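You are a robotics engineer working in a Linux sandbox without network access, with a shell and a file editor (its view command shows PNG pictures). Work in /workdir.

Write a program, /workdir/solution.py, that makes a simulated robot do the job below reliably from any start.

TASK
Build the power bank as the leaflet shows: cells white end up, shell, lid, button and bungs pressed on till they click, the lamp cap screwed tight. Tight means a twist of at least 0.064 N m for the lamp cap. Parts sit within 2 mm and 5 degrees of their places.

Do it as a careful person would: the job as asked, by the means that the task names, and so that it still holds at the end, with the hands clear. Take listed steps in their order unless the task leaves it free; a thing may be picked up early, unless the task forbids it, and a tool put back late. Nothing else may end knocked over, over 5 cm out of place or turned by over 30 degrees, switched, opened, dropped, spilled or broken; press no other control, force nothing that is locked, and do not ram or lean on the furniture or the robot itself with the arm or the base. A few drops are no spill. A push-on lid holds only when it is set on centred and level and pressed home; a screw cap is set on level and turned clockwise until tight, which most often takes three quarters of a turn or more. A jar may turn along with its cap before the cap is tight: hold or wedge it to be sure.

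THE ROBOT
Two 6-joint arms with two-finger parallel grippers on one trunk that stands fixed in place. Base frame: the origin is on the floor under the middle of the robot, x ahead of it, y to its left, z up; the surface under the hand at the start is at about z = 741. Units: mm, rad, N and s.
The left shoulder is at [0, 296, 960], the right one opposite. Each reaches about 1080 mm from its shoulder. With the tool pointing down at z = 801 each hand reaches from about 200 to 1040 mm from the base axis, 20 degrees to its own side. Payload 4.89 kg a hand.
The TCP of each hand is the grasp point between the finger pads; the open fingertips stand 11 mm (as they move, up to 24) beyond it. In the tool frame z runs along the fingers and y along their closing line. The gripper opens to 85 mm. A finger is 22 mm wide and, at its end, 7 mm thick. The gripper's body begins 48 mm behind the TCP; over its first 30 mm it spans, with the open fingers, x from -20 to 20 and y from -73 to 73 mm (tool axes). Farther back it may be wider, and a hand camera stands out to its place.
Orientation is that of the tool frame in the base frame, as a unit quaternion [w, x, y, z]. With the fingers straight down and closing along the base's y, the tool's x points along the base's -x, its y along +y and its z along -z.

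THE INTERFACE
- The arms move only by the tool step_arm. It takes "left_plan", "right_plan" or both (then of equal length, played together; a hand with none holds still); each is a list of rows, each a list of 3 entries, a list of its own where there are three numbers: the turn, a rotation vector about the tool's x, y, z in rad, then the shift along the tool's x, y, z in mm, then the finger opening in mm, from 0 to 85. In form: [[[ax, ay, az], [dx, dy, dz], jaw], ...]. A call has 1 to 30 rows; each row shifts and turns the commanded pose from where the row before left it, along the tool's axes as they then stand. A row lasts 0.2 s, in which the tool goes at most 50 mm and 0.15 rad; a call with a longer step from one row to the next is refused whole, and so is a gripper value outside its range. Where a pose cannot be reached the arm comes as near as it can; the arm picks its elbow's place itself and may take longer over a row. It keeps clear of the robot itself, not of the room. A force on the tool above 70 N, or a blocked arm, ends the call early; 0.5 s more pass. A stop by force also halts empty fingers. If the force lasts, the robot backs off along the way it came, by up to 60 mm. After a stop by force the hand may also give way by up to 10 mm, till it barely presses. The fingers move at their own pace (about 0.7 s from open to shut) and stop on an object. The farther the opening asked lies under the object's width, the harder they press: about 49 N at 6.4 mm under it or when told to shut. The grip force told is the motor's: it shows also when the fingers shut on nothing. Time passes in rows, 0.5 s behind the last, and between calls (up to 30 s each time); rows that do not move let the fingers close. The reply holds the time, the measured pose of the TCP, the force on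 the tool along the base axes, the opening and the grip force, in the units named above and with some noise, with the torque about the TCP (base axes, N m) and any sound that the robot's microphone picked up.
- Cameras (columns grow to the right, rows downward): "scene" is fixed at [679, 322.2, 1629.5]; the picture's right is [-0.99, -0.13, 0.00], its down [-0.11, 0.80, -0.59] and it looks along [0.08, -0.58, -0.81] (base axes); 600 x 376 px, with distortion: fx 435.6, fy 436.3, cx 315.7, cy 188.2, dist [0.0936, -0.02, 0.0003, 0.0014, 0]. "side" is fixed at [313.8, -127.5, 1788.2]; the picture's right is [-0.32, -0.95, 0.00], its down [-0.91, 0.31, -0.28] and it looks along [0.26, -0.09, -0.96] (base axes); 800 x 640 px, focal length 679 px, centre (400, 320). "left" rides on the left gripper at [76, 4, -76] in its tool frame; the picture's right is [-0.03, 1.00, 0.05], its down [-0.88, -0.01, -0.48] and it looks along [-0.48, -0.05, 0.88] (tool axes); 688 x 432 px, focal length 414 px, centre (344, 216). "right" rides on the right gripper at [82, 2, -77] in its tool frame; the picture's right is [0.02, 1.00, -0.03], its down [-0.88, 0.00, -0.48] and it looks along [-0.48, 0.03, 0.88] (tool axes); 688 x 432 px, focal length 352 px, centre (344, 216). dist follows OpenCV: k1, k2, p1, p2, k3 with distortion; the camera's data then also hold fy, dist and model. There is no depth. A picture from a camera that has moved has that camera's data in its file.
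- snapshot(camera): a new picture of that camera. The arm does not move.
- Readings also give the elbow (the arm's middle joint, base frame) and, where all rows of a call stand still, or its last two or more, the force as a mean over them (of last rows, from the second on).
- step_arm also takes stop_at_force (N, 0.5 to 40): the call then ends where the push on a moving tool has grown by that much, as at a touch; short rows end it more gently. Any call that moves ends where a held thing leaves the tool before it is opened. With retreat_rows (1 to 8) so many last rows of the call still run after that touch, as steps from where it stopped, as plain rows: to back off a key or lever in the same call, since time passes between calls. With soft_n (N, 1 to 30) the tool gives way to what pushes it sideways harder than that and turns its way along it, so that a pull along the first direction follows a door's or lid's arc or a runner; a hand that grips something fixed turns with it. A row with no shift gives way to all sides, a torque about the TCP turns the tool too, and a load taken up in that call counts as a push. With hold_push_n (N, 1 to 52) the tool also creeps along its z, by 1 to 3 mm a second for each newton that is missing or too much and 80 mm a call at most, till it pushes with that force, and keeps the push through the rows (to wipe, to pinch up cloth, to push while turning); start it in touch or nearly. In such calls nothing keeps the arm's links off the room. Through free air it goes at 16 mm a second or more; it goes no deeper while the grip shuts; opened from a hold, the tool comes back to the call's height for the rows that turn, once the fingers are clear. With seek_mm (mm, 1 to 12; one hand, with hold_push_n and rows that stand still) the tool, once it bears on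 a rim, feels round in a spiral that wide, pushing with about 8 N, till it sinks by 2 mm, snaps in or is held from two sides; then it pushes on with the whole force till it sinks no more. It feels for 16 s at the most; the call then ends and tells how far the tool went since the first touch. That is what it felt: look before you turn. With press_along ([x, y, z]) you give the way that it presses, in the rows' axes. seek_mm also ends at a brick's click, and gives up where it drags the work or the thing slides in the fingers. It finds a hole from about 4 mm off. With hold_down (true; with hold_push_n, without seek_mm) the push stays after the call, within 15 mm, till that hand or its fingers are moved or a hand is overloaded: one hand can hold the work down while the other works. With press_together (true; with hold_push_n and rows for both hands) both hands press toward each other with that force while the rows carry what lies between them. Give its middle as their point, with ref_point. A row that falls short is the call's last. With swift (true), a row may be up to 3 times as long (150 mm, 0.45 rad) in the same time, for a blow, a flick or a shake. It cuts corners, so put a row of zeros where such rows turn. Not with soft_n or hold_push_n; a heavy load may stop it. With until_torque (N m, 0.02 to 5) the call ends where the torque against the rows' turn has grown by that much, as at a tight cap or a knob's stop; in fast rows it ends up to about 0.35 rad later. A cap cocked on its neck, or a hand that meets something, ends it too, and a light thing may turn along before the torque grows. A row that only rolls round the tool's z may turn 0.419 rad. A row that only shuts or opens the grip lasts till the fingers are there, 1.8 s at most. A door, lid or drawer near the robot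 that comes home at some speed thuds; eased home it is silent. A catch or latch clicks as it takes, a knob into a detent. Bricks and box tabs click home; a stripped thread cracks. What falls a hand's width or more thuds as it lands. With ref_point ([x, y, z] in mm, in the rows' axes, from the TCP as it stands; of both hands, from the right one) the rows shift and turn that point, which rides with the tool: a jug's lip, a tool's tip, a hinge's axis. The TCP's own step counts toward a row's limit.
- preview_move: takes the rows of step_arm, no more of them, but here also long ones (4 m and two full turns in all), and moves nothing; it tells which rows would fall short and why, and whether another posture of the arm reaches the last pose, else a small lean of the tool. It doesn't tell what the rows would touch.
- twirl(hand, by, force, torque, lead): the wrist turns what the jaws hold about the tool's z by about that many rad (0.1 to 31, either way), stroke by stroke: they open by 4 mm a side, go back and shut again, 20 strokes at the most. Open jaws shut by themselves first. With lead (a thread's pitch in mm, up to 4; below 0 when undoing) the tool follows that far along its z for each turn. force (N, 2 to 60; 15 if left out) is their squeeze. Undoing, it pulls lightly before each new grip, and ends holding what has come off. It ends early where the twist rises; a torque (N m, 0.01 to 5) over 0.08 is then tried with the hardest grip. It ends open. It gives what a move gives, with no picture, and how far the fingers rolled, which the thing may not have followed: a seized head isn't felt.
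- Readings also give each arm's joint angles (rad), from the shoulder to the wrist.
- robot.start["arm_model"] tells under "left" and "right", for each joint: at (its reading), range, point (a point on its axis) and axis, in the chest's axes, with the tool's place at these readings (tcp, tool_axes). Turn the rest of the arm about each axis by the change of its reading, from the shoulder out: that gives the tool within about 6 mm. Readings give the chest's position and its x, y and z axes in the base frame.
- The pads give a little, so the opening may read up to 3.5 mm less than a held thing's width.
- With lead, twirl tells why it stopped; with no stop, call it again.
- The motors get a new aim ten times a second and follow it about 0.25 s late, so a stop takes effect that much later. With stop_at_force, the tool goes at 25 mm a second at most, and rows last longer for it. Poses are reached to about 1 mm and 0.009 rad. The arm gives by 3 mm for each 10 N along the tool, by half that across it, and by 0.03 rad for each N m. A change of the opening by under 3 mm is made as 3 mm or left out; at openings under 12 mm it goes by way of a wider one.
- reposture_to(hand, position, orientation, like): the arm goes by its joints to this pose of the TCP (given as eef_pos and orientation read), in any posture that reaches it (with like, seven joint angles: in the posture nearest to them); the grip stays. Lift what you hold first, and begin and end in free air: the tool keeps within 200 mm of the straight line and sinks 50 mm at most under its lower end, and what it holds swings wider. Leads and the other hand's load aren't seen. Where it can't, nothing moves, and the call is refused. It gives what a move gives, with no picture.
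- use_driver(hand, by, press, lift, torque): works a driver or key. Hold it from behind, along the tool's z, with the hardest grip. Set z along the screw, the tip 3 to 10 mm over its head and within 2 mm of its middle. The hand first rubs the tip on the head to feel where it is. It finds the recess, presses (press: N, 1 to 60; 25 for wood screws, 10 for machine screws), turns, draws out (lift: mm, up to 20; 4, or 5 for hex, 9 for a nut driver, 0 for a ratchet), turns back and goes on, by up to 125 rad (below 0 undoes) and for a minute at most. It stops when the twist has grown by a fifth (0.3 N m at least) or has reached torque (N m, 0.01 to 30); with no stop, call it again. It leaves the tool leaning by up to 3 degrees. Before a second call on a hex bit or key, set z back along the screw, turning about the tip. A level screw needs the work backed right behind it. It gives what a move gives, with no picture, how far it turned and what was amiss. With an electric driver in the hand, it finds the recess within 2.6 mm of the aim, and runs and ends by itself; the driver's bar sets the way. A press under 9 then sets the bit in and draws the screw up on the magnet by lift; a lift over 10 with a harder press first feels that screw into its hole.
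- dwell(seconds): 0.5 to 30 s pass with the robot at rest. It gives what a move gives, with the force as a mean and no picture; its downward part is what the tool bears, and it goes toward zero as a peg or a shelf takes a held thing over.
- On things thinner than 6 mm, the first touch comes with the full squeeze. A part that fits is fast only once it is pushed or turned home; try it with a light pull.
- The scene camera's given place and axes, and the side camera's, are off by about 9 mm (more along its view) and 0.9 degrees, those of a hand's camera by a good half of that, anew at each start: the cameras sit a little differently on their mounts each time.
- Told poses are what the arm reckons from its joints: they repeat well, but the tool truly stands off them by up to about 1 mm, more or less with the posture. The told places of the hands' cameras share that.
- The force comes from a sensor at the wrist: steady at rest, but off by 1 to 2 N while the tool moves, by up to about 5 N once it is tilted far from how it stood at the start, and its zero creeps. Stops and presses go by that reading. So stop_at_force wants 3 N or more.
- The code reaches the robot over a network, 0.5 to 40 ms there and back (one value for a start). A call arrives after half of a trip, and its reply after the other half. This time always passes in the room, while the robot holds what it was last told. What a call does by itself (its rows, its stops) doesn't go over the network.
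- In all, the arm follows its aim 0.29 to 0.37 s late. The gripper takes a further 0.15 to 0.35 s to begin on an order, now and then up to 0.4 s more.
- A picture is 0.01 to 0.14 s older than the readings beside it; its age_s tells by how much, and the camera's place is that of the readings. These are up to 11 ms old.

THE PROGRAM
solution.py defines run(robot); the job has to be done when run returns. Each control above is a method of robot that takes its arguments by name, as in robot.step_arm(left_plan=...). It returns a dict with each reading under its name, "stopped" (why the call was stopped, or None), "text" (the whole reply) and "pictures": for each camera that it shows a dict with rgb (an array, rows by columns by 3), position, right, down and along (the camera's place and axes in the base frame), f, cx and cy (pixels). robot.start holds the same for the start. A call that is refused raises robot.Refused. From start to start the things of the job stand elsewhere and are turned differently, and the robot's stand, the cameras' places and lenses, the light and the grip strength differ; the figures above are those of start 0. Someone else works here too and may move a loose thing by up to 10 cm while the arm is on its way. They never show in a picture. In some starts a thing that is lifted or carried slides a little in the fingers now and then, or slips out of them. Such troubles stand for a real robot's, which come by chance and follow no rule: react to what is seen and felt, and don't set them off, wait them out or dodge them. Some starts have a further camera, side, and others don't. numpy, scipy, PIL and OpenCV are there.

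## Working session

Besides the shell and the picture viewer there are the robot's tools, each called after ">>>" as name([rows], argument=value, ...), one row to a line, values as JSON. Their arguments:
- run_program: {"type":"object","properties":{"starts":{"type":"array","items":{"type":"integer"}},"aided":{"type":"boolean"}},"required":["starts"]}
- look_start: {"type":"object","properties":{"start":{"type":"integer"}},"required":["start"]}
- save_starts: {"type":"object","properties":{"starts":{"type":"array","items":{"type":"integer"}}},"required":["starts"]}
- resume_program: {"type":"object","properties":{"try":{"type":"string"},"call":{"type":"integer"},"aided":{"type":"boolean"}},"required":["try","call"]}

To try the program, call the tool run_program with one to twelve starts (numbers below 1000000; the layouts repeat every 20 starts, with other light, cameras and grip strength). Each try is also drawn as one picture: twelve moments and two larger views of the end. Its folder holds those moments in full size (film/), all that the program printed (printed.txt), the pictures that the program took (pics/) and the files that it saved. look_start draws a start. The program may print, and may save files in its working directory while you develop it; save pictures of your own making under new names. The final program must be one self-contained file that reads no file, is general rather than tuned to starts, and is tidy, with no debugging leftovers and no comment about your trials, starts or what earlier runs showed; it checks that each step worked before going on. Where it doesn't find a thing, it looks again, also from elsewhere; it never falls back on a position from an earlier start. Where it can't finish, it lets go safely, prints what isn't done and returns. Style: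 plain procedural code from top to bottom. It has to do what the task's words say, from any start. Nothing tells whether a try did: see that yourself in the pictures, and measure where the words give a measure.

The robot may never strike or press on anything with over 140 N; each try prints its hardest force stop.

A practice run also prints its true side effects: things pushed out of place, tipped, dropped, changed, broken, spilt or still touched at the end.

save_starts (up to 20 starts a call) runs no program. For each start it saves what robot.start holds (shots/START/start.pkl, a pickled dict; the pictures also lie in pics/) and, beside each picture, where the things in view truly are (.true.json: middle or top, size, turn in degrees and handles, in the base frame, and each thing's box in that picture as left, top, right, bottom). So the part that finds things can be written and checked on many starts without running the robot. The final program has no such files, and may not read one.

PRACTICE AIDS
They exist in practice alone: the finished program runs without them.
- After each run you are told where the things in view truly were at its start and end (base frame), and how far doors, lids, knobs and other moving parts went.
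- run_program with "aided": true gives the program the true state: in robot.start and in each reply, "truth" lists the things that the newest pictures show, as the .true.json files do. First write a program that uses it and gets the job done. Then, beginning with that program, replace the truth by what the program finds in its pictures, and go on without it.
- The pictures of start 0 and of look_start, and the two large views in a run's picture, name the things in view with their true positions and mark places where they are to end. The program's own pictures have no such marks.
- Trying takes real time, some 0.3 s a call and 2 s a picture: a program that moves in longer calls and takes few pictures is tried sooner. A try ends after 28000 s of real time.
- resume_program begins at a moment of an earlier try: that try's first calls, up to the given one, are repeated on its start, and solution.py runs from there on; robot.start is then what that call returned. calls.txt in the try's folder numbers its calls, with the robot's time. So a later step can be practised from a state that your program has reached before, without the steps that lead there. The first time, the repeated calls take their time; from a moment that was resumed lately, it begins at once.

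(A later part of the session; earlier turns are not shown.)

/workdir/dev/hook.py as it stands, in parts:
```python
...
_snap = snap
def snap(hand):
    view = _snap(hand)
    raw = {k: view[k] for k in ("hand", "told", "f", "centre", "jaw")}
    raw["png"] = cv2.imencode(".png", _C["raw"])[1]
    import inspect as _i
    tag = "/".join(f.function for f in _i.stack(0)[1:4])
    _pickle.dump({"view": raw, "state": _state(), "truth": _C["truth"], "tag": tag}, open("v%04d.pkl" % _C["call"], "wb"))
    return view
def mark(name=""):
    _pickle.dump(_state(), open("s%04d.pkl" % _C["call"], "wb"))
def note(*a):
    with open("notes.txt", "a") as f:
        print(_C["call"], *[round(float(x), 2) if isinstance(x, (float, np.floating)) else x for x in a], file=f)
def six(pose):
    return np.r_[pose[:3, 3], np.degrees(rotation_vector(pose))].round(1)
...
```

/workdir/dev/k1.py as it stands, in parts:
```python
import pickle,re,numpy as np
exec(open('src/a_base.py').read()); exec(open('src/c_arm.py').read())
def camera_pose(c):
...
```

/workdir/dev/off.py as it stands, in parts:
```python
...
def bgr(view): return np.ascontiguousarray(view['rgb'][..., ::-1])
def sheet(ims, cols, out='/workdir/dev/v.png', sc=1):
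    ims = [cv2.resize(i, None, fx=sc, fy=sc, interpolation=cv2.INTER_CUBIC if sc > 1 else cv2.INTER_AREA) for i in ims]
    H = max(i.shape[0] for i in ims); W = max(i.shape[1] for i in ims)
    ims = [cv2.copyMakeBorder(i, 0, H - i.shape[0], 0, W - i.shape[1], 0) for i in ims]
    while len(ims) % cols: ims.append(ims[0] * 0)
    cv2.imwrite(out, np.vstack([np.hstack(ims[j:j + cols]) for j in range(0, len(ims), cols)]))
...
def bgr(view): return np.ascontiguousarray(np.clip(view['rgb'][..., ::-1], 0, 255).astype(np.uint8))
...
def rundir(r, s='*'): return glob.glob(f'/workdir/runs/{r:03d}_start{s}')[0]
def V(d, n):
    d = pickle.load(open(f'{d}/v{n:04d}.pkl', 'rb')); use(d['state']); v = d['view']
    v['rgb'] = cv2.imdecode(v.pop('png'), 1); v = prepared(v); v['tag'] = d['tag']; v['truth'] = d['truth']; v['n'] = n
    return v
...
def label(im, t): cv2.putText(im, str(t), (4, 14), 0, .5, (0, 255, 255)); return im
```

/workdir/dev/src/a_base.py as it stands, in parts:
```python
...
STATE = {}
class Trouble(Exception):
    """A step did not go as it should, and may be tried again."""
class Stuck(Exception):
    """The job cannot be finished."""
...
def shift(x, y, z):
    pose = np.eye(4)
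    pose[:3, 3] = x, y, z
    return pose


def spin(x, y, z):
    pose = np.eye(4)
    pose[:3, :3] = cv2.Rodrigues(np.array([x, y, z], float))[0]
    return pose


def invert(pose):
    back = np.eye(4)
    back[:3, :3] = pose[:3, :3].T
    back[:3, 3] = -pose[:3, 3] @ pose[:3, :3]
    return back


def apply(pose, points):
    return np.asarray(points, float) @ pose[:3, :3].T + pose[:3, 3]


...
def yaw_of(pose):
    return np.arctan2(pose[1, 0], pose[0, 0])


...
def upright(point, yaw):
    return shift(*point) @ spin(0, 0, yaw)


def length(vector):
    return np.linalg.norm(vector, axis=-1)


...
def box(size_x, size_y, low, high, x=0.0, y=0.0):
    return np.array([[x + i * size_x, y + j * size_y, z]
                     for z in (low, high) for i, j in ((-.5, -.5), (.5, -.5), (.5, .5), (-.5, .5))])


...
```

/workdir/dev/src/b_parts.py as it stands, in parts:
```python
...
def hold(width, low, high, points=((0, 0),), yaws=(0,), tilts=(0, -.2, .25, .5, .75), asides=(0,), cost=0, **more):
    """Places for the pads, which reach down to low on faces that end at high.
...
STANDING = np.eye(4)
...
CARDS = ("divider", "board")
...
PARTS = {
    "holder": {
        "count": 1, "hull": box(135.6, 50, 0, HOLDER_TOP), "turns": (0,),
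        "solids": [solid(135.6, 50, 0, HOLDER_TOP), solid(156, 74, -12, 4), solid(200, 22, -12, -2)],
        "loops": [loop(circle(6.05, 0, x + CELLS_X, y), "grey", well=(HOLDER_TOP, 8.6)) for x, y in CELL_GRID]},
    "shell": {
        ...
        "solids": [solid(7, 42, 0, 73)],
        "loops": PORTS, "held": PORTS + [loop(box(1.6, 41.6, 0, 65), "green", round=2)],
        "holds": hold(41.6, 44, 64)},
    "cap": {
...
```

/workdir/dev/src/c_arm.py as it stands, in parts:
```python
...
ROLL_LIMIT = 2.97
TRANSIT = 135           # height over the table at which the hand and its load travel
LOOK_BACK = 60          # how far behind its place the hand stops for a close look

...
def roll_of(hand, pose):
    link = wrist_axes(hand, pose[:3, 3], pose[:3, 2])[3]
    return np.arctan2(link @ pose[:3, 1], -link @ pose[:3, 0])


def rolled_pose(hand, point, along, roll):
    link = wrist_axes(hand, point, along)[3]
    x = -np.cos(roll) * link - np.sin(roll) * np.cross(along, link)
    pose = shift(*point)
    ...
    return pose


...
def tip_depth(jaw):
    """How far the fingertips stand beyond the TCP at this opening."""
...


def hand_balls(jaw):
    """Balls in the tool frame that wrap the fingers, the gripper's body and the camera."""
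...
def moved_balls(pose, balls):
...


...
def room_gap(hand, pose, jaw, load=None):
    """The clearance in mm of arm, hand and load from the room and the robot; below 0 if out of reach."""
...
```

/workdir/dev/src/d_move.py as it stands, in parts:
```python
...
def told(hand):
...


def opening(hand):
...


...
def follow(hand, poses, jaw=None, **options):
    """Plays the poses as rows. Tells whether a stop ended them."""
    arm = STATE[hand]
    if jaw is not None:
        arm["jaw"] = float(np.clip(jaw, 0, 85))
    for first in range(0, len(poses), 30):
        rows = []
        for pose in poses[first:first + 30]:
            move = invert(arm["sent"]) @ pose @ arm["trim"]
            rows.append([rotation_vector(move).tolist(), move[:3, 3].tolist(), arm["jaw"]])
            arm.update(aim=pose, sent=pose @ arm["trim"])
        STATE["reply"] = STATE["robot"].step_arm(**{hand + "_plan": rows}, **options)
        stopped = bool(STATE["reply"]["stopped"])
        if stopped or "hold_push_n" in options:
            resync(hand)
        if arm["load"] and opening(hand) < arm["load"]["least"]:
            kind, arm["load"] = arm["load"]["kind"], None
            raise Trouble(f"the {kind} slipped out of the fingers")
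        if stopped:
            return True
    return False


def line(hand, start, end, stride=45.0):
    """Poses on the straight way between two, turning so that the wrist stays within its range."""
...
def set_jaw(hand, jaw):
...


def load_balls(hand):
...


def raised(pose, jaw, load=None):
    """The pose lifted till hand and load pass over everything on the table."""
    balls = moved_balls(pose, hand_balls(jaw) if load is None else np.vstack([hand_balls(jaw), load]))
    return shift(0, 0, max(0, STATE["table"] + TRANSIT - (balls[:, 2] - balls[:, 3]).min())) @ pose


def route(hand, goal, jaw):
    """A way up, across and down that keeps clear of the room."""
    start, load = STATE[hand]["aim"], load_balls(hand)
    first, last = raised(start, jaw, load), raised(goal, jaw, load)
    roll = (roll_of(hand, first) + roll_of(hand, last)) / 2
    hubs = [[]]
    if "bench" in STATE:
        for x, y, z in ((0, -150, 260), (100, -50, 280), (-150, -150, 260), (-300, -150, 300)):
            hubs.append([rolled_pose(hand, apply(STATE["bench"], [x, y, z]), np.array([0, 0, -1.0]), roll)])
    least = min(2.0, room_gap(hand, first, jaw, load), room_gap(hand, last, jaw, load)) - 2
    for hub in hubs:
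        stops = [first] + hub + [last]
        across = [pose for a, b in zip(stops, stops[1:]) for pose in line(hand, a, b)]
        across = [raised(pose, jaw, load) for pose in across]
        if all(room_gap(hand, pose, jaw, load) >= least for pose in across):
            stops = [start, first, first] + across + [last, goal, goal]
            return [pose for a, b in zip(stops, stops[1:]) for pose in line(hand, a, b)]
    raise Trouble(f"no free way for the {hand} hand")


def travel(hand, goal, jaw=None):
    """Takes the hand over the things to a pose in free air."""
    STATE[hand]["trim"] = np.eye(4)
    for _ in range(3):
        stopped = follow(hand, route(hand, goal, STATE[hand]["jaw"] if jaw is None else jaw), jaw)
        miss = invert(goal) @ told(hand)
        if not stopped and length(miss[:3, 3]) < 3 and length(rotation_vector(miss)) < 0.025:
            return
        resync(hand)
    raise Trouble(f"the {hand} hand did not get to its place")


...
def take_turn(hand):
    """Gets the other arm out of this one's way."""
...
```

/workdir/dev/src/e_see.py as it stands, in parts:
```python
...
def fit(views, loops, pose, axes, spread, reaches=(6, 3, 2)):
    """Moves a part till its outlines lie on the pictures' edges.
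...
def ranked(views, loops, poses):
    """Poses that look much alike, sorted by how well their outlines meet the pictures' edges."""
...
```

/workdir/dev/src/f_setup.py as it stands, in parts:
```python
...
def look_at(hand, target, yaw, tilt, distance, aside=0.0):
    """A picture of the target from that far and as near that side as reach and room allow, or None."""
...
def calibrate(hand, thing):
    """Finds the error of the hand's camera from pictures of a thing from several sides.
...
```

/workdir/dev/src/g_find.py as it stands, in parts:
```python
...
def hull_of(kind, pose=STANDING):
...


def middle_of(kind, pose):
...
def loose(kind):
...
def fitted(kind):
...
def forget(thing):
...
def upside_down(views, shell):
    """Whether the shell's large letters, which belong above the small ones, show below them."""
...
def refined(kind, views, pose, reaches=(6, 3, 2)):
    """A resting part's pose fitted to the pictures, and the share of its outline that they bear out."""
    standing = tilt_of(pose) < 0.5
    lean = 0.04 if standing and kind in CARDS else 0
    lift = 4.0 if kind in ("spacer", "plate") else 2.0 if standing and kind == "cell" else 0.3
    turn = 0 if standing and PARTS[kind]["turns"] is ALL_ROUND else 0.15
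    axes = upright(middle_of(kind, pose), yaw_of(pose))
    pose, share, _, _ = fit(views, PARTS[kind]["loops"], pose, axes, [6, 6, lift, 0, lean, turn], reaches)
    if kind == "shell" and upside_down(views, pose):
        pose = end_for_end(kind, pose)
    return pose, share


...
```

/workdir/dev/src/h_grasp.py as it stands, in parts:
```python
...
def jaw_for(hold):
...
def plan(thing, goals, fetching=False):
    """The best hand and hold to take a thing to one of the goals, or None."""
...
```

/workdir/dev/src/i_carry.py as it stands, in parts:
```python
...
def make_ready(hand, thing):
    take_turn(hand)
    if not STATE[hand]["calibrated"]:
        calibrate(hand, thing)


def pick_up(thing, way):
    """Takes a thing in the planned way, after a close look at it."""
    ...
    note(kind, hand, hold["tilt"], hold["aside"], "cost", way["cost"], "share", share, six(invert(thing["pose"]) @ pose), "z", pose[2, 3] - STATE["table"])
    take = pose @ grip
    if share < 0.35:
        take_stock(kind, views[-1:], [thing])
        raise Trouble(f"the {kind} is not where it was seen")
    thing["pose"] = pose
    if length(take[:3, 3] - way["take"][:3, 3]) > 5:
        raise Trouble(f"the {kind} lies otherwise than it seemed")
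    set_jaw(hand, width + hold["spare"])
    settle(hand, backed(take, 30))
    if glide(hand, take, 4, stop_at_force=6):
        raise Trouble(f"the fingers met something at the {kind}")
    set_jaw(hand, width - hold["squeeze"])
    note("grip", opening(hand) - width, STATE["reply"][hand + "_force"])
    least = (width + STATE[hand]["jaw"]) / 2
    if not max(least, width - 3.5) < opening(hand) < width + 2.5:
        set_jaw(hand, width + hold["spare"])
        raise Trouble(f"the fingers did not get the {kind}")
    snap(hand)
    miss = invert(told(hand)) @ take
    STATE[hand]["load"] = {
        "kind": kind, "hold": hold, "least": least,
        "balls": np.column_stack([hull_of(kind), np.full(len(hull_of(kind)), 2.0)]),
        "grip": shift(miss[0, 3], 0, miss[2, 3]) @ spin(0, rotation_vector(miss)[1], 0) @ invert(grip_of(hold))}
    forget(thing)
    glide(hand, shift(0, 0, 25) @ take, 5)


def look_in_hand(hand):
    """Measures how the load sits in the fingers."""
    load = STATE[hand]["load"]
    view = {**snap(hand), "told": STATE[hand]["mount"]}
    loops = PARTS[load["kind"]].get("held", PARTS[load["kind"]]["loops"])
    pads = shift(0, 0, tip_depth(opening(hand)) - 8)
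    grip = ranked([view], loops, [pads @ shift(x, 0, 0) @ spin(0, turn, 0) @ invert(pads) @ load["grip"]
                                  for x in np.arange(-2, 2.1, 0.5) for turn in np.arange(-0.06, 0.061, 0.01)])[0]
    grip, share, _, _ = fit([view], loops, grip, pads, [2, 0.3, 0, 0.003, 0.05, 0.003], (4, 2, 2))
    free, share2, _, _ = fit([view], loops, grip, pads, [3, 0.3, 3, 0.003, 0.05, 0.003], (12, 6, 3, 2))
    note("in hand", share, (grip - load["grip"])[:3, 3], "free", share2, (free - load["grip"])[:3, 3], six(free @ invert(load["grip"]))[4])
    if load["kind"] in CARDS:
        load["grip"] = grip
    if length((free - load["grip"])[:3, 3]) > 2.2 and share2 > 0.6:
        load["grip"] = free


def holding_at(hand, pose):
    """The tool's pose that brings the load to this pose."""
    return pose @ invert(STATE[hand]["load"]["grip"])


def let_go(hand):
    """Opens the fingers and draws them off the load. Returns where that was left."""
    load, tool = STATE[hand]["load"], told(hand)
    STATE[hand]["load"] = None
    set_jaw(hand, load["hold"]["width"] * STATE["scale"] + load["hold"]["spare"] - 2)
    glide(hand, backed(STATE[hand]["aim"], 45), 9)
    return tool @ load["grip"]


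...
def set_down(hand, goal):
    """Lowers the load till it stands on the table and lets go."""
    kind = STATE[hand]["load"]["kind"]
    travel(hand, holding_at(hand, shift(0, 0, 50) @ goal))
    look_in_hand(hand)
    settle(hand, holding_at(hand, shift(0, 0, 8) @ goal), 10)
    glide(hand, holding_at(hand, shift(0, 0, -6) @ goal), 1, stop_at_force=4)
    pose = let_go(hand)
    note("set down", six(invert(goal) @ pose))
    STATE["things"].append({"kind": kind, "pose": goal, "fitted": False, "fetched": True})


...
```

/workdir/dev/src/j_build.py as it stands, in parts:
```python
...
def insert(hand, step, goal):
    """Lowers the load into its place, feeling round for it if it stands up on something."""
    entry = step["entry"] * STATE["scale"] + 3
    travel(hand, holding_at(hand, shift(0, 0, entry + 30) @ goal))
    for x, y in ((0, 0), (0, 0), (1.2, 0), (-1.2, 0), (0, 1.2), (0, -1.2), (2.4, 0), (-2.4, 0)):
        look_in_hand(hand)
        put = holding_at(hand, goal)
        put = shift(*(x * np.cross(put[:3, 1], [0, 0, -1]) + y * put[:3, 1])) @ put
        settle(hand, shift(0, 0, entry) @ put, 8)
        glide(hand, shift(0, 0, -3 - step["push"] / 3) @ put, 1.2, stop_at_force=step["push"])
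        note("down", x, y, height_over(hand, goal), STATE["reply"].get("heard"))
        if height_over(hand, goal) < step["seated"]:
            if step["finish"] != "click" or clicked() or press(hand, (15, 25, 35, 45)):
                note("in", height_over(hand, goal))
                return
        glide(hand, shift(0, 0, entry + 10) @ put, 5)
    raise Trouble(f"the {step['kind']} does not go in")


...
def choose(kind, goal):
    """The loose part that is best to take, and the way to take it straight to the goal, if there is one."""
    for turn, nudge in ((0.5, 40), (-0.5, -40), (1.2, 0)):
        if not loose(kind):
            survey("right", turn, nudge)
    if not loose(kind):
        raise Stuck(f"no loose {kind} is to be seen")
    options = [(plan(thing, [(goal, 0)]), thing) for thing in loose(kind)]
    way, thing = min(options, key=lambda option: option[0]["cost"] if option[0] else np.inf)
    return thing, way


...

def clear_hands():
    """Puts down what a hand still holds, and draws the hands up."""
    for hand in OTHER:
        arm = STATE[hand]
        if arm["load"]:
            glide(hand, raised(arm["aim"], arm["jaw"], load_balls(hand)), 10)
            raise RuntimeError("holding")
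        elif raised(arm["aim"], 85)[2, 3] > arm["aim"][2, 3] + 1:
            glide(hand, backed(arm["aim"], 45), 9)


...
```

```bash
cd /workdir/dev; python3 - <<'E'
def edit(p,*pairs):
    s=open('src/'+p).read()
    for a,b in zip(pairs[::2],pairs[1::2]):
        if isinstance(a,tuple):
            i=s.index(a[0]); j=s.index(a[1],i); s=s[:i]+b+s[j:]
        else:
            assert s.count(a)==1,(a,s.count(a)); s=s.replace(a,b)
    open('src/'+p,'w').write(s)
open('ed.py','w').write('''def edit(p,*pairs):
    s=open('/workdir/dev/src/'+p).read()
    for a,b in zip(pairs[::2],pairs[1::2]):
        if isinstance(a,tuple):
            i=s.index(a[0]); j=s.index(a[1],i) if a[1] else len(s); s=s[:i]+b+s[j:]
        else:
            assert s.count(a)==1,(a,s.count(a)); s=s.replace(a,b)
    open('/workdir/dev/src/'+p,'w').write(s)
''')
edit('c_arm.py','''TRANSIT = 135           # height over the table at which the hand and its load travel
''','''TRANSIT = 135           # height over the table at which the empty hand travels
CARRY = 50              # least height of a load, which is carried low in case it should fall
''')
edit('d_move.py',('def raised(','def travel('),'''def raised(pose, jaw, load=None):
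    """The pose lifted till the empty hand passes over everything, or a load over what stands near."""
    balls = moved_balls(pose, hand_balls(jaw) if load is None else np.vstack([hand_balls(jaw), load]))
    floor = np.full(len(balls), STATE["table"] + (TRANSIT if load is None else CARRY))
    for thing in [] if load is None else STATE["things"]:
        hull, middle = hull_of(thing["kind"], thing["pose"]), middle_of(thing["kind"], thing["pose"])
        apart = length(balls[:, :2] - middle[:2]) - balls[:, 3] - length((hull - middle)[:, :2]).max()
        floor = np.maximum(floor, hull[:, 2].max() + 30 - 1.5 * np.maximum(apart - 25, 0))
    return shift(0, 0, max(0, (floor + balls[:, 3] - balls[:, 2]).max())) @ pose


def route(hand, goal, jaw):
    """A way up, across and down that keeps clear of the room."""
    start, load = STATE[hand]["aim"], load_balls(hand)
    first, last = raised(start, jaw, load), raised(goal, jaw, load)
    stride, sag = (45, 0) if load is None else (25, 200)
    roll = (roll_of(hand, first) + roll_of(hand, last)) / 2
    hubs = [[]]
    if "bench" in STATE:
        for x, y, z in ((0, -150, 260), (100, -50, 280), (-150, -150, 260), (-300, -150, 300)):
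            hubs.append([rolled_pose(hand, apply(STATE["bench"], [x, y, z]), np.array([0, 0, -1.0]), roll)])
    least = min(2.0, room_gap(hand, first, jaw, load), room_gap(hand, last, jaw, load)) - 2
    for hub in hubs:
        stops = [first] + hub + [last]
        across = [pose for a, b in zip(stops, stops[1:]) for pose in line(hand, a, b, stride)]
        across = [raised(shift(0, 0, -sag) @ pose, jaw, load) for pose in across]
        if all(room_gap(hand, pose, jaw, load) >= least for pose in across):
            stops = [start, first, first] + across + [last, goal, goal]
            return [pose for a, b in zip(stops, stops[1:]) for pose in line(hand, a, b, stride + 1)]
    raise Trouble(f"no free way for the {hand} hand")


''')
edit('g_find.py','''    if kind == "shell" and upside_down(views, pose):''','''    if lean:
        top = shift(*2 * middle_of(kind, STANDING))
        pose = upright((pose @ top)[:3, 3], yaw_of(pose)) @ invert(top)
    if kind == "shell" and upside_down(views, pose):''')
edit('i_carry.py','''    set_jaw(hand, width + hold["spare"])
    settle''','''    set_jaw(hand, jaw_for(hold))
    settle''','''        set_jaw(hand, width + hold["spare"])
        raise''','''        set_jaw(hand, jaw_for(hold))
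        raise''','''    snap(hand)
    miss''','''    miss''','''"least": least,
''','''"least": least, "down": down_in_hand(hand),
''',('def look_in_hand','def holding_at'),'''def down_in_hand(hand):
    """The angle from the fingers' direction to straight down."""
    return np.arctan2(*-STATE[hand]["aim"][2, [0, 2]])


def look_in_hand(hand):
    """Measures how far the load has slid and turned between the pads."""
    load = STATE[hand]["load"]
    kind, grip, card = load["kind"], load["grip"], load["kind"] in CARDS
    view = {**snap(hand), "told": STATE[hand]["mount"]}
    loops = PARTS[kind].get("held", PARTS[kind]["loops"])
    pivot = shift(*apply(grip, 2 * middle_of(kind, STANDING))) if card else shift(0, 0, tip_depth(opening(hand)) - 8)
    downs = np.linspace(load["down"], down_in_hand(hand), 1 + int(15 * abs(load["down"] - down_in_hand(hand))))
    start = ranked([view], loops, [shift(*apply(spin(0, down, 0), [0, 0, way])) @ pivot @ spin(0, turn, 0) @ invert(pivot) @ grip
                                   for way in np.arange(-14, 20, 0.5) for down in downs
                                   for turn in (np.arange(-0.1, 0.101, 0.01) if card else [0])])[0]
    axes, aside = pivot @ spin(0, downs.mean(), 0), 2.0 * (len(downs) > 1)
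    slid, share, _, _ = fit([view], loops, start, axes, [aside, 0.3, 3, 0.003, 0.05 * card, 0.003], (4, 2, 2))
    turned, better, _, _ = fit([view], loops, start, axes, [3, 0.3, 3, 0.003, 0.1, 0.003], (12, 6, 3, 2))
    f = lambda g: six(invert(axes) @ g @ invert(grip) @ axes)[[0, 1, 2, 4]]; note("in hand", share, f(slid), better, f(turned))
    if better > max(share + 0.25, 0.55):
        slid = turned
    if card or length(hull_of(kind, slid) - hull_of(kind, grip)).max() > 2.2:
        load["grip"] = slid


''','''    set_jaw(hand, load["hold"]["width"] * STATE["scale"] + load["hold"]["spare"] - 2)''','''    set_jaw(hand, jaw_for(load["hold"]))''',
'''    if not STATE[hand]["calibrated"]:
        calibrate(hand, thing)
''','''    if not STATE[hand]["calibrated"]:
        forget(thing)
        calibrate(hand, thing)
        STATE["things"].append(thing)
''')
edit('j_build.py','''    options = [(plan(thing, [(goal, 0)]), thing) for thing in loose(kind)]''','''    likely = sorted(loose(kind), key=lambda thing: -thing["share"])[:PARTS[kind]["count"] - len(fitted(kind))]
    options = [(plan(thing, [(goal, 0)]), thing) for thing in likely]''',
'''            mark()
            clear_hands()
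''','''            clear_hands()
            if "slipped" in str(trouble):
                point = STATE["lost"]
                for yaw in (0.9, -0.9):
                    take_turn("right"); look_at("right", np.r_[point[:2], STATE["table"] + 20], yaw, 0.2, 300)
            mark()
''','''            raise RuntimeError("holding")''','''            mark(); raise Stuck("holding")''',
'''(1.2, 0), (-1.2, 0), (0, 1.2), (0, -1.2), (2.4, 0), (-2.4, 0))''','''(1, 0), (-1, 0), (0, 1), (0, -1), (1, 1), (-1, -1), (1, -1), (-1, 1), (2.2, 0), (-2.2, 0))''')
edit('i_carry.py','''"fitted": False, "fetched": True''','''"share": 1.0, "fitted": False, "fetched": True''')
edit('d_move.py','''            kind, arm["load"] = arm["load"]["kind"], None
''','''            kind, arm["load"], STATE["lost"] = arm["load"]["kind"], None, told(hand)[:3, 3]
''')
edit('b_parts.py','box(1.6, 41.6, 0, 65)','box(1.6, 41.6, 0, 66)','hold(41.6, 44, 64)','hold(41.6, 46, 66)')
E
grep -h -A12 "divider right" ../runs/024_start44/notes.txt | grep down; ./build.sh hook.py
```

```text
264 down 0 0 8.73 None
273 down 0 0 8.63 None
281 down 1.2 0 9.71 None
285 down -1.2 0 8.63 None
296 down 0 1.2 -1.28 None
```

>>> run_program(starts=[60,62,65,71,74,77])

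```text
start 60: the program ran to its end; ended at 396 s after 247 calls; force stops 0; side effects: none; picture: runs/026_start60/film.png
truly, at the start (base frame, mm): purple cell middle [566.0, 39.0, 771.0], turned -180.0 degrees; purple cell middle [801.0, 46.0, 771.0], turned -39.0 degrees; purple cell middle [592.0, -69.0, 775.0], turned 75.0 degrees; purple cell middle [772.0, -109.0, 771.0], turned 72.0 degrees; purple cell middle [585.0, -105.0, 775.0], turned 30.0 degrees; purple cell middle [623.0, -113.0, 775.0], turned -60.0 degrees; purple cell middle [677.0, -108.0, 771.0], turned 151.0 degrees; purple cell middle [713.0, -169.0, 771.0], turned 116.0 degrees; fibre divider middle [855.0, -117.0, 774.0], turned -82.0 degrees; charging board middle [860.0, -157.0, 779.0], turned -82.0 degrees; cell spacer middle [939.0, 24.0, 749.0], turned -150.0 degrees; contact plate middle [805.0, -255.0, 757.0], turned -111.0 degrees; case shell middle [773.0, -500.0, 767.0], turned -93.0 degrees; case lid middle [671.0, -510.0, 749.0], turned -80.0 degrees; lamp cap middle [674.0, -616.0, 748.0], turned -78.0 degrees; button cap middle [666.0, -659.0, 746.0], turned -118.0 degrees
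truly, at the end (base frame, mm): purple cell middle [688.0, 71.0, 750.0], turned 44.0 degrees; purple cell middle [724.0, -265.0, 783.0], turned -123.0 degrees; purple cell middle [697.0, -283.0, 783.0], turned 95.0 degrees; purple cell middle [728.0, -242.0, 783.0], turned 48.0 degrees; purple cell middle [721.0, -288.0, 783.0], turned -39.0 degrees; purple cell middle [670.0, -151.0, 750.0], turned -101.0 degrees; purple cell middle [705.0, -238.0, 783.0], turned 142.0 degrees; purple cell middle [700.0, -261.0, 783.0], turned 167.0 degrees; fibre divider middle [855.0, -117.0, 774.0], turned -82.0 degrees; charging board middle [860.0, -157.0, 779.0], turned -82.0 degrees; cell spacer middle [939.0, 24.0, 749.0], turned -150.0 degrees; contact plate middle [805.0, -255.0, 757.0], turned -111.0 degrees; case shell middle [773.0, -500.0, 767.0], turned -93.0 degrees; case lid middle [671.0, -510.0, 749.0], turned -80.0 degrees; lamp cap middle [674.0, -616.0, 748.0], turned -78.0 degrees; button cap middle [666.0, -659.0, 746.0], turned -118.0 degrees
the cell slipped out of the fingers
the cell slipped out of the fingers
no hand gets at the cell
no hand gets at the cell
no hand gets at the cell
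no hand gets at the cell
no hand gets at the cell
no hand gets at the cell
no hand gets at the cell
not done: the cell could not be fitted

start 62: the program ran to its end; ended at 619 s after 369 calls; force stops 0; side effects: none; picture: runs/026_start62/film.png
truly, at the start (base frame, mm): purple cell middle [574.0, 100.0, 772.0], turned 142.0 degrees; purple cell middle [678.0, 183.0, 776.0], turned 118.0 degrees; purple cell middle [648.0, 135.0, 776.0], turned -17.0 degrees; purple cell middle [687.0, 146.0, 776.0], turned -154.0 degrees; purple cell middle [658.0, 97.0, 776.0], turned -135.0 degrees; purple cell middle [697.0, 108.0, 776.0], turned 89.0 degrees; purple cell middle [619.0, -92.0, 772.0], turned 101.0 degrees; purple cell middle [675.0, -190.0, 772.0], turned -136.0 degrees; fibre divider middle [787.0, 94.0, 774.0], turned -88.0 degrees; charging board middle [788.0, 51.0, 779.0], turned -88.0 degrees; cell spacer middle [576.0, -326.0, 748.0], turned -63.0 degrees; contact plate middle [868.0, -96.0, 754.0], turned -93.0 degrees; case shell middle [949.0, -378.0, 767.0], turned -8.0 degrees; case lid middle [530.0, -3.0, 748.0], turned -12.0 degrees; lamp cap middle [579.0, -109.0, 747.0], turned -122.0 degrees; button cap middle [679.0, -471.0, 745.0], turned 65.0 degrees
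truly, at the end (base frame, mm): purple cell middle [744.0, -45.0, 783.0], turned 121.0 degrees; purple cell middle [748.0, -69.0, 783.0], turned 38.0 degrees; purple cell middle [727.0, -97.0, 783.0], turned 7.0 degrees; purple cell middle [731.0, -122.0, 783.0], turned -130.0 degrees; purple cell middle [752.0, -93.0, 783.0], turned 160.0 degrees; purple cell middle [756.0, -117.0, 783.0], turned 24.0 degrees; purple cell middle [719.0, -48.0, 783.0], turned 110.0 degrees; purple cell middle [723.0, -72.0, 783.0], turned -66.0 degrees; fibre divider middle [746.0, -137.0, 782.0], turned -81.0 degrees; charging board middle [749.0, -153.0, 787.0], turned -81.0 degrees; cell spacer middle [738.0, -83.0, 815.0], turned 100.0 degrees; contact plate middle [737.0, -82.0, 822.0], turned -80.0 degrees; case shell middle [949.0, -378.0, 767.0], turned -8.0 degrees; case lid middle [530.0, -3.0, 748.0], turned -12.0 degrees; lamp cap middle [579.0, -109.0, 747.0], turned -122.0 degrees; button cap middle [679.0, -471.0, 745.0], turned 65.0 degrees
the spacer is not where it was seen
the spacer is not where it was seen
no hand gets at the shell
no hand gets at the shell
no hand gets at the shell
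no hand gets at the shell
no hand gets at the shell
no hand gets at the shell
no hand gets at the shell
not done: the shell could not be fitted

start 65: the program ran to its end; ended at 622 s after 422 calls; force stops 0; side effects: none; picture: runs/026_start65/film.png
truly, at the start (base frame, mm): purple cell middle [714.0, 306.0, 762.0], turned -166.0 degrees; purple cell middle [688.0, 238.0, 765.0], turned -35.0 degrees; purple cell middle [557.0, 201.0, 762.0], turned -11.0 degrees; purple cell middle [684.0, 201.0, 765.0], turned 165.0 degrees; purple cell middle [642.0, 168.0, 765.0], turned 19.0 degrees; purple cell middle [681.0, 164.0, 765.0], turned 92.0 degrees; purple cell middle [638.0, 130.0, 765.0], turned -78.0 degrees; purple cell middle [616.0, 25.0, 762.0], turned 175.0 degrees; fibre divider middle [821.0, 196.0, 764.0], turned -109.0 degrees; charging board middle [808.0, 158.0, 769.0], turned -109.0 degrees; cell spacer middle [886.0, 381.0, 739.0], turned -166.0 degrees; contact plate middle [905.0, -2.0, 746.0], turned -92.0 degrees; case shell middle [938.0, -204.0, 757.0], turned 136.0 degrees; case lid middle [836.0, -290.0, 739.0], turned -84.0 degrees; lamp cap middle [702.0, -201.0, 738.0], turned -85.0 degrees; button cap middle [1014.0, -312.0, 736.0], turned -40.0 degrees
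truly, at the end (base frame, mm): purple cell middle [775.0, -26.0, 773.0], turned -82.0 degrees; purple cell middle [751.0, -31.0, 773.0], turned 6.0 degrees; purple cell middle [759.0, 43.0, 773.0], turned -42.0 degrees; purple cell middle [740.0, 15.0, 773.0], turned -151.0 degrees; purple cell middle [746.0, -9.0, 773.0], turned 63.0 degrees; purple cell middle [763.0, 20.0, 773.0], turned 31.0 degrees; purple cell middle [769.0, -3.0, 773.0], turned -139.0 degrees; purple cell middle [735.0, 37.0, 773.0], turned 173.0 degrees; fibre divider middle [781.0, -103.0, 738.0], turned -76.0 degrees; charging board middle [790.0, 118.0, 769.0], turned -158.0 degrees; cell spacer middle [886.0, 381.0, 739.0], turned -166.0 degrees; contact plate middle [905.0, -2.0, 746.0], turned -92.0 degrees; case shell middle [938.0, -204.0, 757.0], turned 136.0 degrees; case lid middle [836.0, -290.0, 739.0], turned -84.0 degrees; lamp cap middle [702.0, -201.0, 738.0], turned -85.0 degrees; button cap middle [1014.0, -312.0, 736.0], turned -40.0 degrees
the divider does not go in
not done: holding

start 71: the program ran to its end; ended at 710 s after 398 calls; force stops 0; side effects: none; picture: runs/026_start71/film.png
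truly, at the start (base frame, mm): purple cell middle [558.0, 91.0, 782.0], turned -24.0 degrees; purple cell middle [769.0, 255.0, 786.0], turned -85.0 degrees; purple cell middle [729.0, 211.0, 786.0], turned -33.0 degrees; purple cell middle [772.0, 214.0, 786.0], turned 40.0 degrees; purple cell middle [732.0, 169.0, 786.0], turned 165.0 degrees; purple cell middle [776.0, 172.0, 786.0], turned 143.0 degrees; purple cell middle [675.0, -192.0, 782.0], turned -59.0 degrees; purple cell middle [768.0, -220.0, 782.0], turned 53.0 degrees; fibre divider middle [875.0, 164.0, 784.0], turned -114.0 degrees; charging board middle [856.0, 123.0, 790.0], turned -114.0 degrees; cell spacer middle [621.0, -20.0, 756.0], turned -99.0 degrees; contact plate middle [927.0, -118.0, 763.0], turned -78.0 degrees; case shell middle [1081.0, -331.0, 776.0], turned 28.0 degrees; case lid middle [899.0, -358.0, 757.0], turned -73.0 degrees; lamp cap middle [672.0, -346.0, 756.0], turned -62.0 degrees; button cap middle [737.0, -80.0, 753.0], turned 123.0 degrees
truly, at the end (base frame, mm): purple cell middle [789.0, -6.0, 794.0], turned -32.0 degrees; purple cell middle [826.0, -79.0, 794.0], turned -2.0 degrees; purple cell middle [795.0, -57.0, 794.0], turned 20.0 degrees; purple cell middle [799.0, -83.0, 794.0], turned 77.0 degrees; purple cell middle [819.0, -27.0, 794.0], turned 142.0 degrees; purple cell middle [822.0, -54.0, 794.0], turned 30.0 degrees; purple cell middle [792.0, -31.0, 794.0], turned 23.0 degrees; purple cell middle [816.0, -1.0, 794.0], turned 61.0 degrees; fibre divider middle [814.0, -100.0, 793.0], turned -83.0 degrees; charging board middle [817.0, -116.0, 798.0], turned 97.0 degrees; cell spacer middle [808.0, -42.0, 828.0], turned -83.0 degrees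; contact plate middle [808.0, -42.0, 836.0], turned -83.0 degrees; case shell middle [1089.0, -346.0, 776.0], turned 30.0 degrees; case lid middle [899.0, -358.0, 757.0], turned -73.0 degrees; lamp cap middle [672.0, -346.0, 756.0], turned -62.0 degrees; button cap middle [737.0, -80.0, 753.0], turned 123.0 degrees
no free way for the right hand
not done: holding

start 74: the program ran to its end; ended at 1056 s after 584 calls; force stops 0; side effects: none; picture: runs/026_start74/film.png
truly, at the start (base frame, mm): purple cell middle [506.0, -43.0, 781.0], turned -19.0 degrees; purple cell middle [696.0, 41.0, 785.0], turned 97.0 degrees; purple cell middle [649.0, 8.0, 785.0], turned -153.0 degrees; purple cell middle [690.0, 2.0, 785.0], turned 63.0 degrees; purple cell middle [643.0, -31.0, 785.0], turned 108.0 degrees; purple cell middle [684.0, -37.0, 785.0], turned 41.0 degrees; purple cell middle [638.0, -70.0, 785.0], turned -119.0 degrees; purple cell middle [576.0, -282.0, 781.0], turned 89.0 degrees; fibre divider middle [815.0, -174.0, 784.0], turned -121.0 degrees; charging board middle [793.0, -211.0, 789.0], turned -121.0 degrees; cell spacer middle [832.0, -1.0, 757.0], turned -94.0 degrees; contact plate middle [788.0, -328.0, 764.0], turned -81.0 degrees; case shell middle [779.0, -570.0, 776.0], turned -12.0 degrees; case lid middle [642.0, -537.0, 758.0], turned -96.0 degrees; lamp cap middle [526.0, -420.0, 757.0], turned -85.0 degrees; button cap middle [561.0, -446.0, 754.0], turned 93.0 degrees
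truly, at the end (base frame, mm): purple cell middle [690.0, -226.0, 793.0], turned -61.0 degrees; purple cell middle [659.0, -245.0, 793.0], turned 131.0 degrees; purple cell middle [679.0, -274.0, 793.0], turned 120.0 degrees; purple cell middle [685.0, -250.0, 793.0], turned -23.0 degrees; purple cell middle [649.0, -293.0, 793.0], turned 141.0 degrees; purple cell middle [655.0, -269.0, 793.0], turned 90.0 degrees; purple cell middle [674.0, -299.0, 793.0], turned 169.0 degrees; purple cell middle [665.0, -221.0, 793.0], turned 92.0 degrees; fibre divider middle [658.0, -315.0, 792.0], turned -102.0 degrees; charging board middle [654.0, -333.0, 797.0], turned -102.0 degrees; cell spacer middle [669.0, -260.0, 825.0], turned -102.0 degrees; contact plate middle [670.0, -260.0, 832.0], turned 79.0 degrees; case shell middle [666.0, -277.0, 801.0], turned 78.0 degrees; case lid middle [666.0, -277.0, 843.0], turned -102.0 degrees; lamp cap middle [674.0, -236.0, 854.0], turned -152.0 degrees; button cap middle [665.0, -282.0, 851.0], turned 110.0 degrees

start 77: the program ran to its end; ended at 984 s after 648 calls; force stops 0; side effects: none; picture: runs/026_start77/film.png
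truly, at the start (base frame, mm): purple cell middle [513.0, 94.0, 769.0], turned -7.0 degrees; purple cell middle [736.0, -2.0, 769.0], turned 97.0 degrees; purple cell middle [569.0, 60.0, 769.0], turned 109.0 degrees; purple cell middle [665.0, -16.0, 773.0], turned -121.0 degrees; purple cell middle [615.0, -36.0, 773.0], turned 65.0 degrees; purple cell middle [651.0, -51.0, 773.0], turned 82.0 degrees; purple cell middle [457.0, -216.0, 769.0], turned -94.0 degrees; purple cell middle [489.0, -258.0, 769.0], turned 70.0 degrees; fibre divider middle [775.0, -146.0, 771.0], turned -82.0 degrees; charging board middle [780.0, -186.0, 776.0], turned -82.0 degrees; cell spacer middle [744.0, -298.0, 757.0], turned 89.0 degrees; contact plate middle [842.0, -24.0, 743.0], turned -12.0 degrees; case shell middle [830.0, -594.0, 764.0], turned -55.0 degrees; case lid middle [694.0, -494.0, 747.0], turned -83.0 degrees; lamp cap middle [498.0, -344.0, 746.0], turned -63.0 degrees; button cap middle [558.0, -347.0, 743.0], turned -117.0 degrees
truly, at the end (base frame, mm): purple cell middle [647.0, -277.0, 780.0], turned -90.0 degrees; purple cell middle [623.0, -273.0, 780.0], turned 147.0 degrees; purple cell middle [635.0, -205.0, 780.0], turned 85.0 degrees; purple cell middle [654.0, -232.0, 780.0], turned 155.0 degrees; purple cell middle [651.0, -254.0, 780.0], turned -19.0 degrees; purple cell middle [627.0, -251.0, 780.0], turned 132.0 degrees; purple cell middle [631.0, -228.0, 780.0], turned -43.0 degrees; purple cell middle [659.0, -208.0, 780.0], turned 61.0 degrees; fibre divider middle [632.0, -290.0, 779.0], turned -100.0 degrees; charging board middle [629.0, -306.0, 784.0], turned 80.0 degrees; cell spacer middle [641.0, -241.0, 810.0], turned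 80.0 degrees; contact plate middle [641.0, -240.0, 817.0], turned 81.0 degrees; case shell middle [638.0, -257.0, 787.0], turned 81.0 degrees; case lid middle [638.0, -257.0, 827.0], turned 80.0 degrees; lamp cap middle [498.0, -344.0, 746.0], turned -63.0 degrees; button cap middle [638.0, -264.0, 835.0], turned -106.0 degrees
the button does not go in
not done: holding
```

```bash
cd /workdir/runs; sed -n '/divider [lr]/,$p' 026_start65/notes.txt | cut -c1-150 | head -30; echo 77; sed -n '/lid right/,$p' 026_start77/notes.txt | cut -c1-150 | head -16; echo 62; grep -B1 "TROUBLE the spacer\|SEEN spacer" 026_start62/notes.txt | cut -c1-150; grep "spacer right" 026_start62/notes.txt | tail -1; echo 71; tail -4 026_start71/notes.txt| cut -c1-150; echo 74;  sed -n '/shell right/,$p' 026_start74/notes.txt | cut -c1-120; grep -h "SEEN board" 026*/notes.txt
```

```text
308 divider left 0 0 cost 3.91 share 0.75 [-0.2  0.7  4.4  0.   0.  -0.1] z 5.83
319 grip -0.04 [-0.9, 0.2, -0.1]
322 in hand 0.77 [ 0.  -0.2  0.3 -0.7] 0.8 [ 1.3 -0.3 -1.  -2.3]
331 down 0 0 11.81 None
333 in hand 0.48 [ 0.  0. -0. -1.] 0.51 [-1.8  0.   1.7  2.5]
342 down 0 0 11.94 None
344 in hand 0.47 [-0.   0.   0.  -0.4] 0.5 [-1.9  0.   1.9  3.6]
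346 down 1 0 11.51 None
348 in hand 0.51 [-0.   0.   0.  -2.1] 0.52 [ 1.4 -0.  -1.4 -3. ]
357 down -1 0 11.2 None
359 in hand 0.49 [-0.   0.   0.   2.6] 0.51 [-1.8 -0.   1.8  6.3]
368 down 0 1 11.78 None
370 in hand 0.49 [-0.   0.   0.  -0.8] 0.5 [-1.9 -0.   1.9  3.5]
379 down 0 -1 11.68 None
381 in hand 0.48 [ 0.  -0.1 -0.  -0.1] 0.49 [-2.  -0.   1.9  4.5]
383 down 1 1 11.5 None
385 in hand 0.42 [ 0.   0.2  0.  -2.4] 0.49 [ 1.7  0.1 -1.7 -3.2]
387 down -1 -1 11.43 None
389 in hand 0.46 [-0.  -0.2 -0.   3.1] 0.49 [-1.9 -0.2  1.9  7. ]
392 down 1 -1 11.49 None
394 in hand 0.5 [ 0.  -0.1  0.  -1.7] 0.52 [ 1.1 -0.1 -1.1 -2.5]
403 down -1 1 11.4 None
405 in hand 0.49 [ 0.   0.1 -0.   1.3] 0.54 [-1.9  0.1  1.9  5.7]
407 down 2.2 0 11.75 None
409 in hand 0.48 [-0.  -0.2  0.  -3.6] 0.61 [ 2.6 -0.2 -2.5 -5.2]
418 down -2.2 0 11.23 None
419 TROUBLE the divider does not go in None None
77
429 lid right 0 0 cost 0.96 share 0.79 [-0.2 -0.5  0.3  0.   0.   0. ] z 0.35
440 grip -0.04 [0.5, -0.9, 0.5]
443 in hand 0.37 [-0.  -0.   0.5  0. ] 0.6 [-1.2 -0.   0.5  0.1]
451 down 0 0 1.67 None
452 press 15 [-0.5, -1.9, 13.4] None
453 press 25 [-4.6, -2.2, 25.8] snap
453 in 0.27
460 SEEN lid 0.75 [ 0.3  0.1  0.1 -0.   0.   0.1]
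464 button right 0 0 cost 1.07 share 0.97 [ 0.2 -0.2 -0.1  0.   0.   0. ] z 0.1
475 grip -0.16 [0.8, -0.6, 0.2]
478 in hand 1.0 [-0.   0.1 -0.6  0. ] 1.0 [ 1.3 -0.  -2.3  0.5]
481 down 0 0 1.02 None
482 press 15 [-3.4, -1.5, 16.3] None
483 press 25 [-5.7, -2.3, 25.3] None
484 press 35 [-6.3, -4.0, 34.1] None
485 press 45 [-9.4, -4.8, 45.3] None
62
300 spacer right 0 0 cost 1.15 share 0.0 [-0.  -0.3  0.2  0.   0.   0. ] z -0.25
300 TROUBLE the spacer is not where it was seen None None
305 spacer right 0 0 cost 1.26 share 0.0 [0. 0. 0. 0. 0. 0.] z -1.38
305 TROUBLE the spacer is not where it was seen None None
--
323 in -0.62
329 SEEN spacer 0.66 [ 0.7 -0.3 -0.2  0.   0.   0.1]
310 spacer right 0 0 cost 1.17 share 0.81 [0.1 0.  0.2 0.  0.  0. ] z -0.23
71
385 free [   0.1   -75.   -220.      0.14 -100.   -220.      0.18  -50.   -220.  ]
389 shell right -0.7 0 cost 21.61 share 0.91 [ 1.8 -0.4  0.4  0.  -0.3 -0. ] z 27.15
394 grip -0.19 [-0.3, 0.8, -0.2]
395 TROUBLE no free way for the right hand None None
74
349 shell right 0 0 cost 17.74 share 1.0 [-0.6 -0.4 -0.3  0.   0.1 -0. ] z 26.58
354 grip -0.55 [0.8, 0.0, 0.2]
358 in hand 0.79 [-0.   0.1 -2.9 -0. ] 0.93 [-0.3  0.  -2.   0. ]
365 set down [-0.   1.8  0.4 -0.1 -0.1 -0.2]
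367 free [   0.83 -225.   -280.      0.9  -250.   -260.      0.94 -250.   -280.  ]
371 shell right -0.7 0 cost 6.62 share 0.89 [-0.5 -1.4 -0.6  0.  -0.2 -0. ] z 25.72
382 grip 0.03 [0.4, -2.6, 3.1]
385 in hand 1.0 [-0.3  0.2 -1.2 -0. ] 1.0 [-0.2  0.2 -1.2 -0.1]
396 set down [ 0.3  1.5 -1.2 -0.   0.  -0. ]
400 shell right 0 0 cost 1.01 share 0.83 [ 0.1  0.3 -0.3 -0.  -0.   0.1] z -0.26
411 grip 0.22 [0.8, 0.5, 0.3]
414 in hand 0.43 [ 0.   0.1 -0.3  0. ] 0.87 [-1.3  0.   0.2  0.6]
425 down 0 0 0.28 None
426 press 15 [-2.0, 0.4, 13.8] None
427 press 25 [-3.8, 2.2, 24.6] snap
427 in -0.94
434 SEEN shell 0.67 [ 0.2 -0.5 -0.2  0.   0.   0. ]
438 lid right 0 0 cost 1.88 share 0.96 [-0.1  0.4  0.6  0.   0.   0.1] z 0.51
446 grip 0.22 [1.1, 0.0, 0.3]
449 in hand 0.49 [0.  0.1 0.9 0. ] 0.83 [-0.6  0.1  1.   0.1]
456 down 0 0 1.53 None
457 press 15 [-3.9, -1.0, 14.4] snap
457 in 0.42
464 SEEN lid 0.91 [ 0.4  0.2 -0.1  0.   0.  -0. ]
468 button right 0 0 cost 1.03 share 1.0 [ 0.3 -0.3  0.1  0.   0.  -0. ] z 0.29
473 grip 0.19 [0.7, 0.0, 0.8]
476 in hand 0.95 [ 0.   0.1  0.1 -0. ] 1.0 [ 1.2  0.  -1.2 -1.8]
485 down 0 0 1.47 None
486 press 15 [-2.6, 0.0, 14.0] None
487 press 25 [-5.0, -0.5, 25.1] snap
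487 in -0.05
494 SEEN button 0.92 [-0.6  0.5  1.2  0.   0.   0.1]
498 cap right 0 0 cost 0.42 share 1.0 [ 0.4 -0.2 -0.   0.   0.   0. ] z 0.12
509 grip 0.26 [1.1, 0.0, 0.3]
512 in hand 0.73 [-0.   0.  -0.4  0. ] 0.48 [ 2.5  0.3 -6.1 13.4]
521 down 0 0 -0.28 None
521 in -0.28
522 twirl 14.99 None
523 twirl 5.13 the twist at the wrist rose to the torque asked for
529 SEEN cap 0.96 [-0.2 -0.2 -3.1  0.   0.  -0.2]
533 bung right 0 0 cost 0.74 share 1.0 [ 0.1 -0.1  0.3  0.   0.   1.1] z 1.61
538 grip -0.05 [0.8, -0.1, 0.0]
541 in hand 0.67 [-0.  -0.  -0.1 -0. ] 0.83 [ 1.4 -0.  -1.1 -3.1]
547 down 0 0 4.47 None
548 press 15 [-4.3, 0.0, 14.6] snap
548 in 0.62
555 SEEN bung 0.96 [ 0.  -0.5  0.9  0.   0.  -0.7]
559 bung right 0 0 cost 0.78 share 1.0 [-0.2 -0.6  0.8  0.   0.   3.3] z 1.3
564 grip -0.05 [0.5, -0.5, 0.3]
567 in hand 0.83 [ 0.   0.  -0.8 -0. ] 0.83 [ 1.   0.  -1.7 -1.1]
571 down 0 0 3.95 None
572 press 15 [-2.7, -0.7, 14.3] None
573 press 25 [-5.4, -0.4, 25.1] None
574 press 35 [-6.0, -1.4, 35.8] None
575 press 45 [-6.5, 0.3, 42.5] snap, pop
575 in -2.63
582 SEEN bung 0.98 [ 0.1 -0.8  1.9  0.   0.  -0.4]
296 SEEN board 0.58 [ 0.5 -0.3 -0.5  0.   1.2 -0.5]
285 SEEN board 0.51 [-0.7 -0.5 -0.5  0.   4.1 -0. ]
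306 SEEN board 0.56 [ 0.5 -0.   0.6 -0.  -4.  -0.4]
285 SEEN board 0.63 [-0.1 -0.2 -0.6  0.   3.7 -0.4]
```

```bash
cd /workdir/runs; sed -n '/^54[6-9] /p;/^57[0-7] /p' 026_start74/log.txt | sed "s/'press_along': \[[^]]*\]//" | cut -c1-200; sed -n '/^31[7-9] /p;/^32[0-1] /p;/^33[0-2] /p' 026_start65/log.txt | cut -c1-170; grep -B3 "divider left" 026_start65/notes.txt; cd ../dev; cat > b8.py <<'E'
exec(open('/workdir/dev/off.py').read())
ims=[]
for s,ns in ((65,(308,322,333)),(74,(555,580,582)),(77,(429,443)),(62,(300,))):
    d=rundir(26,s)
    for n in ns: ims.append(label(bgr(V(d,n)),f'{s} {n}'))
sheet(ims,3,sc=.8)
E
python3 b8.py
```

```text
546 step_ r  986.3 [642.8, -328.5, 879.1] F [1.0, -0.2, -0.1] M [0.0, 0.13, 0.02] o 12.0 51.0 
547 step_ r {'stop_at_force': 4} 988.0 [642.7, -328.6, 876.5] F [0.5, -0.1, 0.4] M [0.05, 0.12, 0.01] o 11.6 50.7 stopped in row 6 (right hand): the force on the tool changed by as much as was asked; 
548 step_ r {'hold_push_n': 15, } 989.9 [642.7, -328.9, 872.7] F [-4.3, 0.0, 14.6] M [0.1, 0.2, 0.07] o 11.6 50.8 heard: snap
549 step_ r  991.6 [643.2, -328.9, 871.8] F [0.7, -0.5, 0.3] M [0.04, 0.1, 0.01] o 23.6 0.0 
570 step_ r  1027.0 [666.9, -333.6, 879.9] F [0.6, -0.4, 0.3] M [0.06, 0.09, 0.02] o 12.0 50.5 
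571 step_ r {'stop_at_force': 4} 1028.8 [667.0, -333.4, 877.2] F [0.2, -0.3, 1.1] M [0.08, 0.08, 0.02] o 11.6 51.1 stopped in row 6 (right hand): the force on the tool changed by as much as was asked;
572 step_ r {'hold_push_n': 15, } 1030.7 [667.3, -333.5, 874.4] F [-2.7, -0.7, 14.3] M [0.05, 0.17, 0.02] o 11.6 51.0 
573 step_ r {'hold_push_n': 25, } 1032.5 [667.5, -333.5, 874.3] F [-5.4, -0.4, 25.1] M [0.02, 0.26, 0.02] o 11.6 50.5 
574 step_ r {'hold_push_n': 35, } 1034.4 [667.4, -333.4, 874.1] F [-6.0, -1.4, 35.8] M [0.02, 0.31, 0.01] o 11.6 50.7 
575 step_ r {'hold_push_n': 45, } 1036.3 [667.6, -333.8, 870.7] F [-6.5, 0.3, 42.5] M [-0.01, 0.16, 0.02] o 11.6 51.0 heard: snap, pop
576 step_ r  1038.2 [668.6, -334.1, 871.4] F [0.9, -0.6, 0.0] M [0.07, 0.12, 0.0] o 23.6 0.1 heard: snap
577 step_ r  1039.9 [666.3, -333.6, 897.0] F [0.8, 0.0, -0.8] M [-0.01, 0.11, 0.0] o 23.6 0.0 
317 step_ l  503.1 [821.7, 196.8, 829.0] F [-0.8, 0.1, -0.2] M [-0.01, -0.13, -0.01] o 51.1 0.1 
318 step_ l {'stop_at_force': 6} 505.3 [821.4, 197.8, 798.6] F [-0.8, 0.0, -0.2] M [0.02, -0.13, -0.03] o 51.1 0.2 
319 step_ l  506.5 [821.5, 197.8, 798.5] F [-0.9, 0.2, -0.1] M [-0.02, -0.14, -0.03] o 39.2 16.7 
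320 step_ l  508.2 [821.4, 197.7, 823.6] F [-0.8, 0.2, -0.5] M [-0.02, -0.13, -0.01] o 39.2 16.5 
321 step_ l  514.1 [766.9, -44.5, 850.6] F [-0.7, 0.3, 0.0] M [-0.03, -0.12, -0.02] o 39.2 17.0 
330 step_ l  521.6 [767.9, -44.6, 820.8] F [-0.8, 0.1, -0.4] M [-0.02, -0.13, -0.01] o 39.2 16.6 
331 step_ l {'stop_at_force': 5} 523.5 [768.0, -44.6, 817.2] F [-1.0, 0.0, 0.5] M [0.0, -0.16, 0.0] o 39.2 16.4 stopped in row 7 (left hand): the force on the tool change
332 step_ l  524.7 [766.7, -44.5, 830.5] F [-0.7, 0.2, -0.4] M [-0.01, -0.13, -0.03] o 39.2 16.8 
280 in -0.68
286 SEEN cell 1.0 [-0.4 -0.1 -0.7  0.   0.   0. ]
304 left 1.0 [0.34 0.46 1.55]
308 divider left 0 0 cost 3.91 share 0.75 [-0.2  0.7  4.4  0.   0.  -0.1] z 5.83
```

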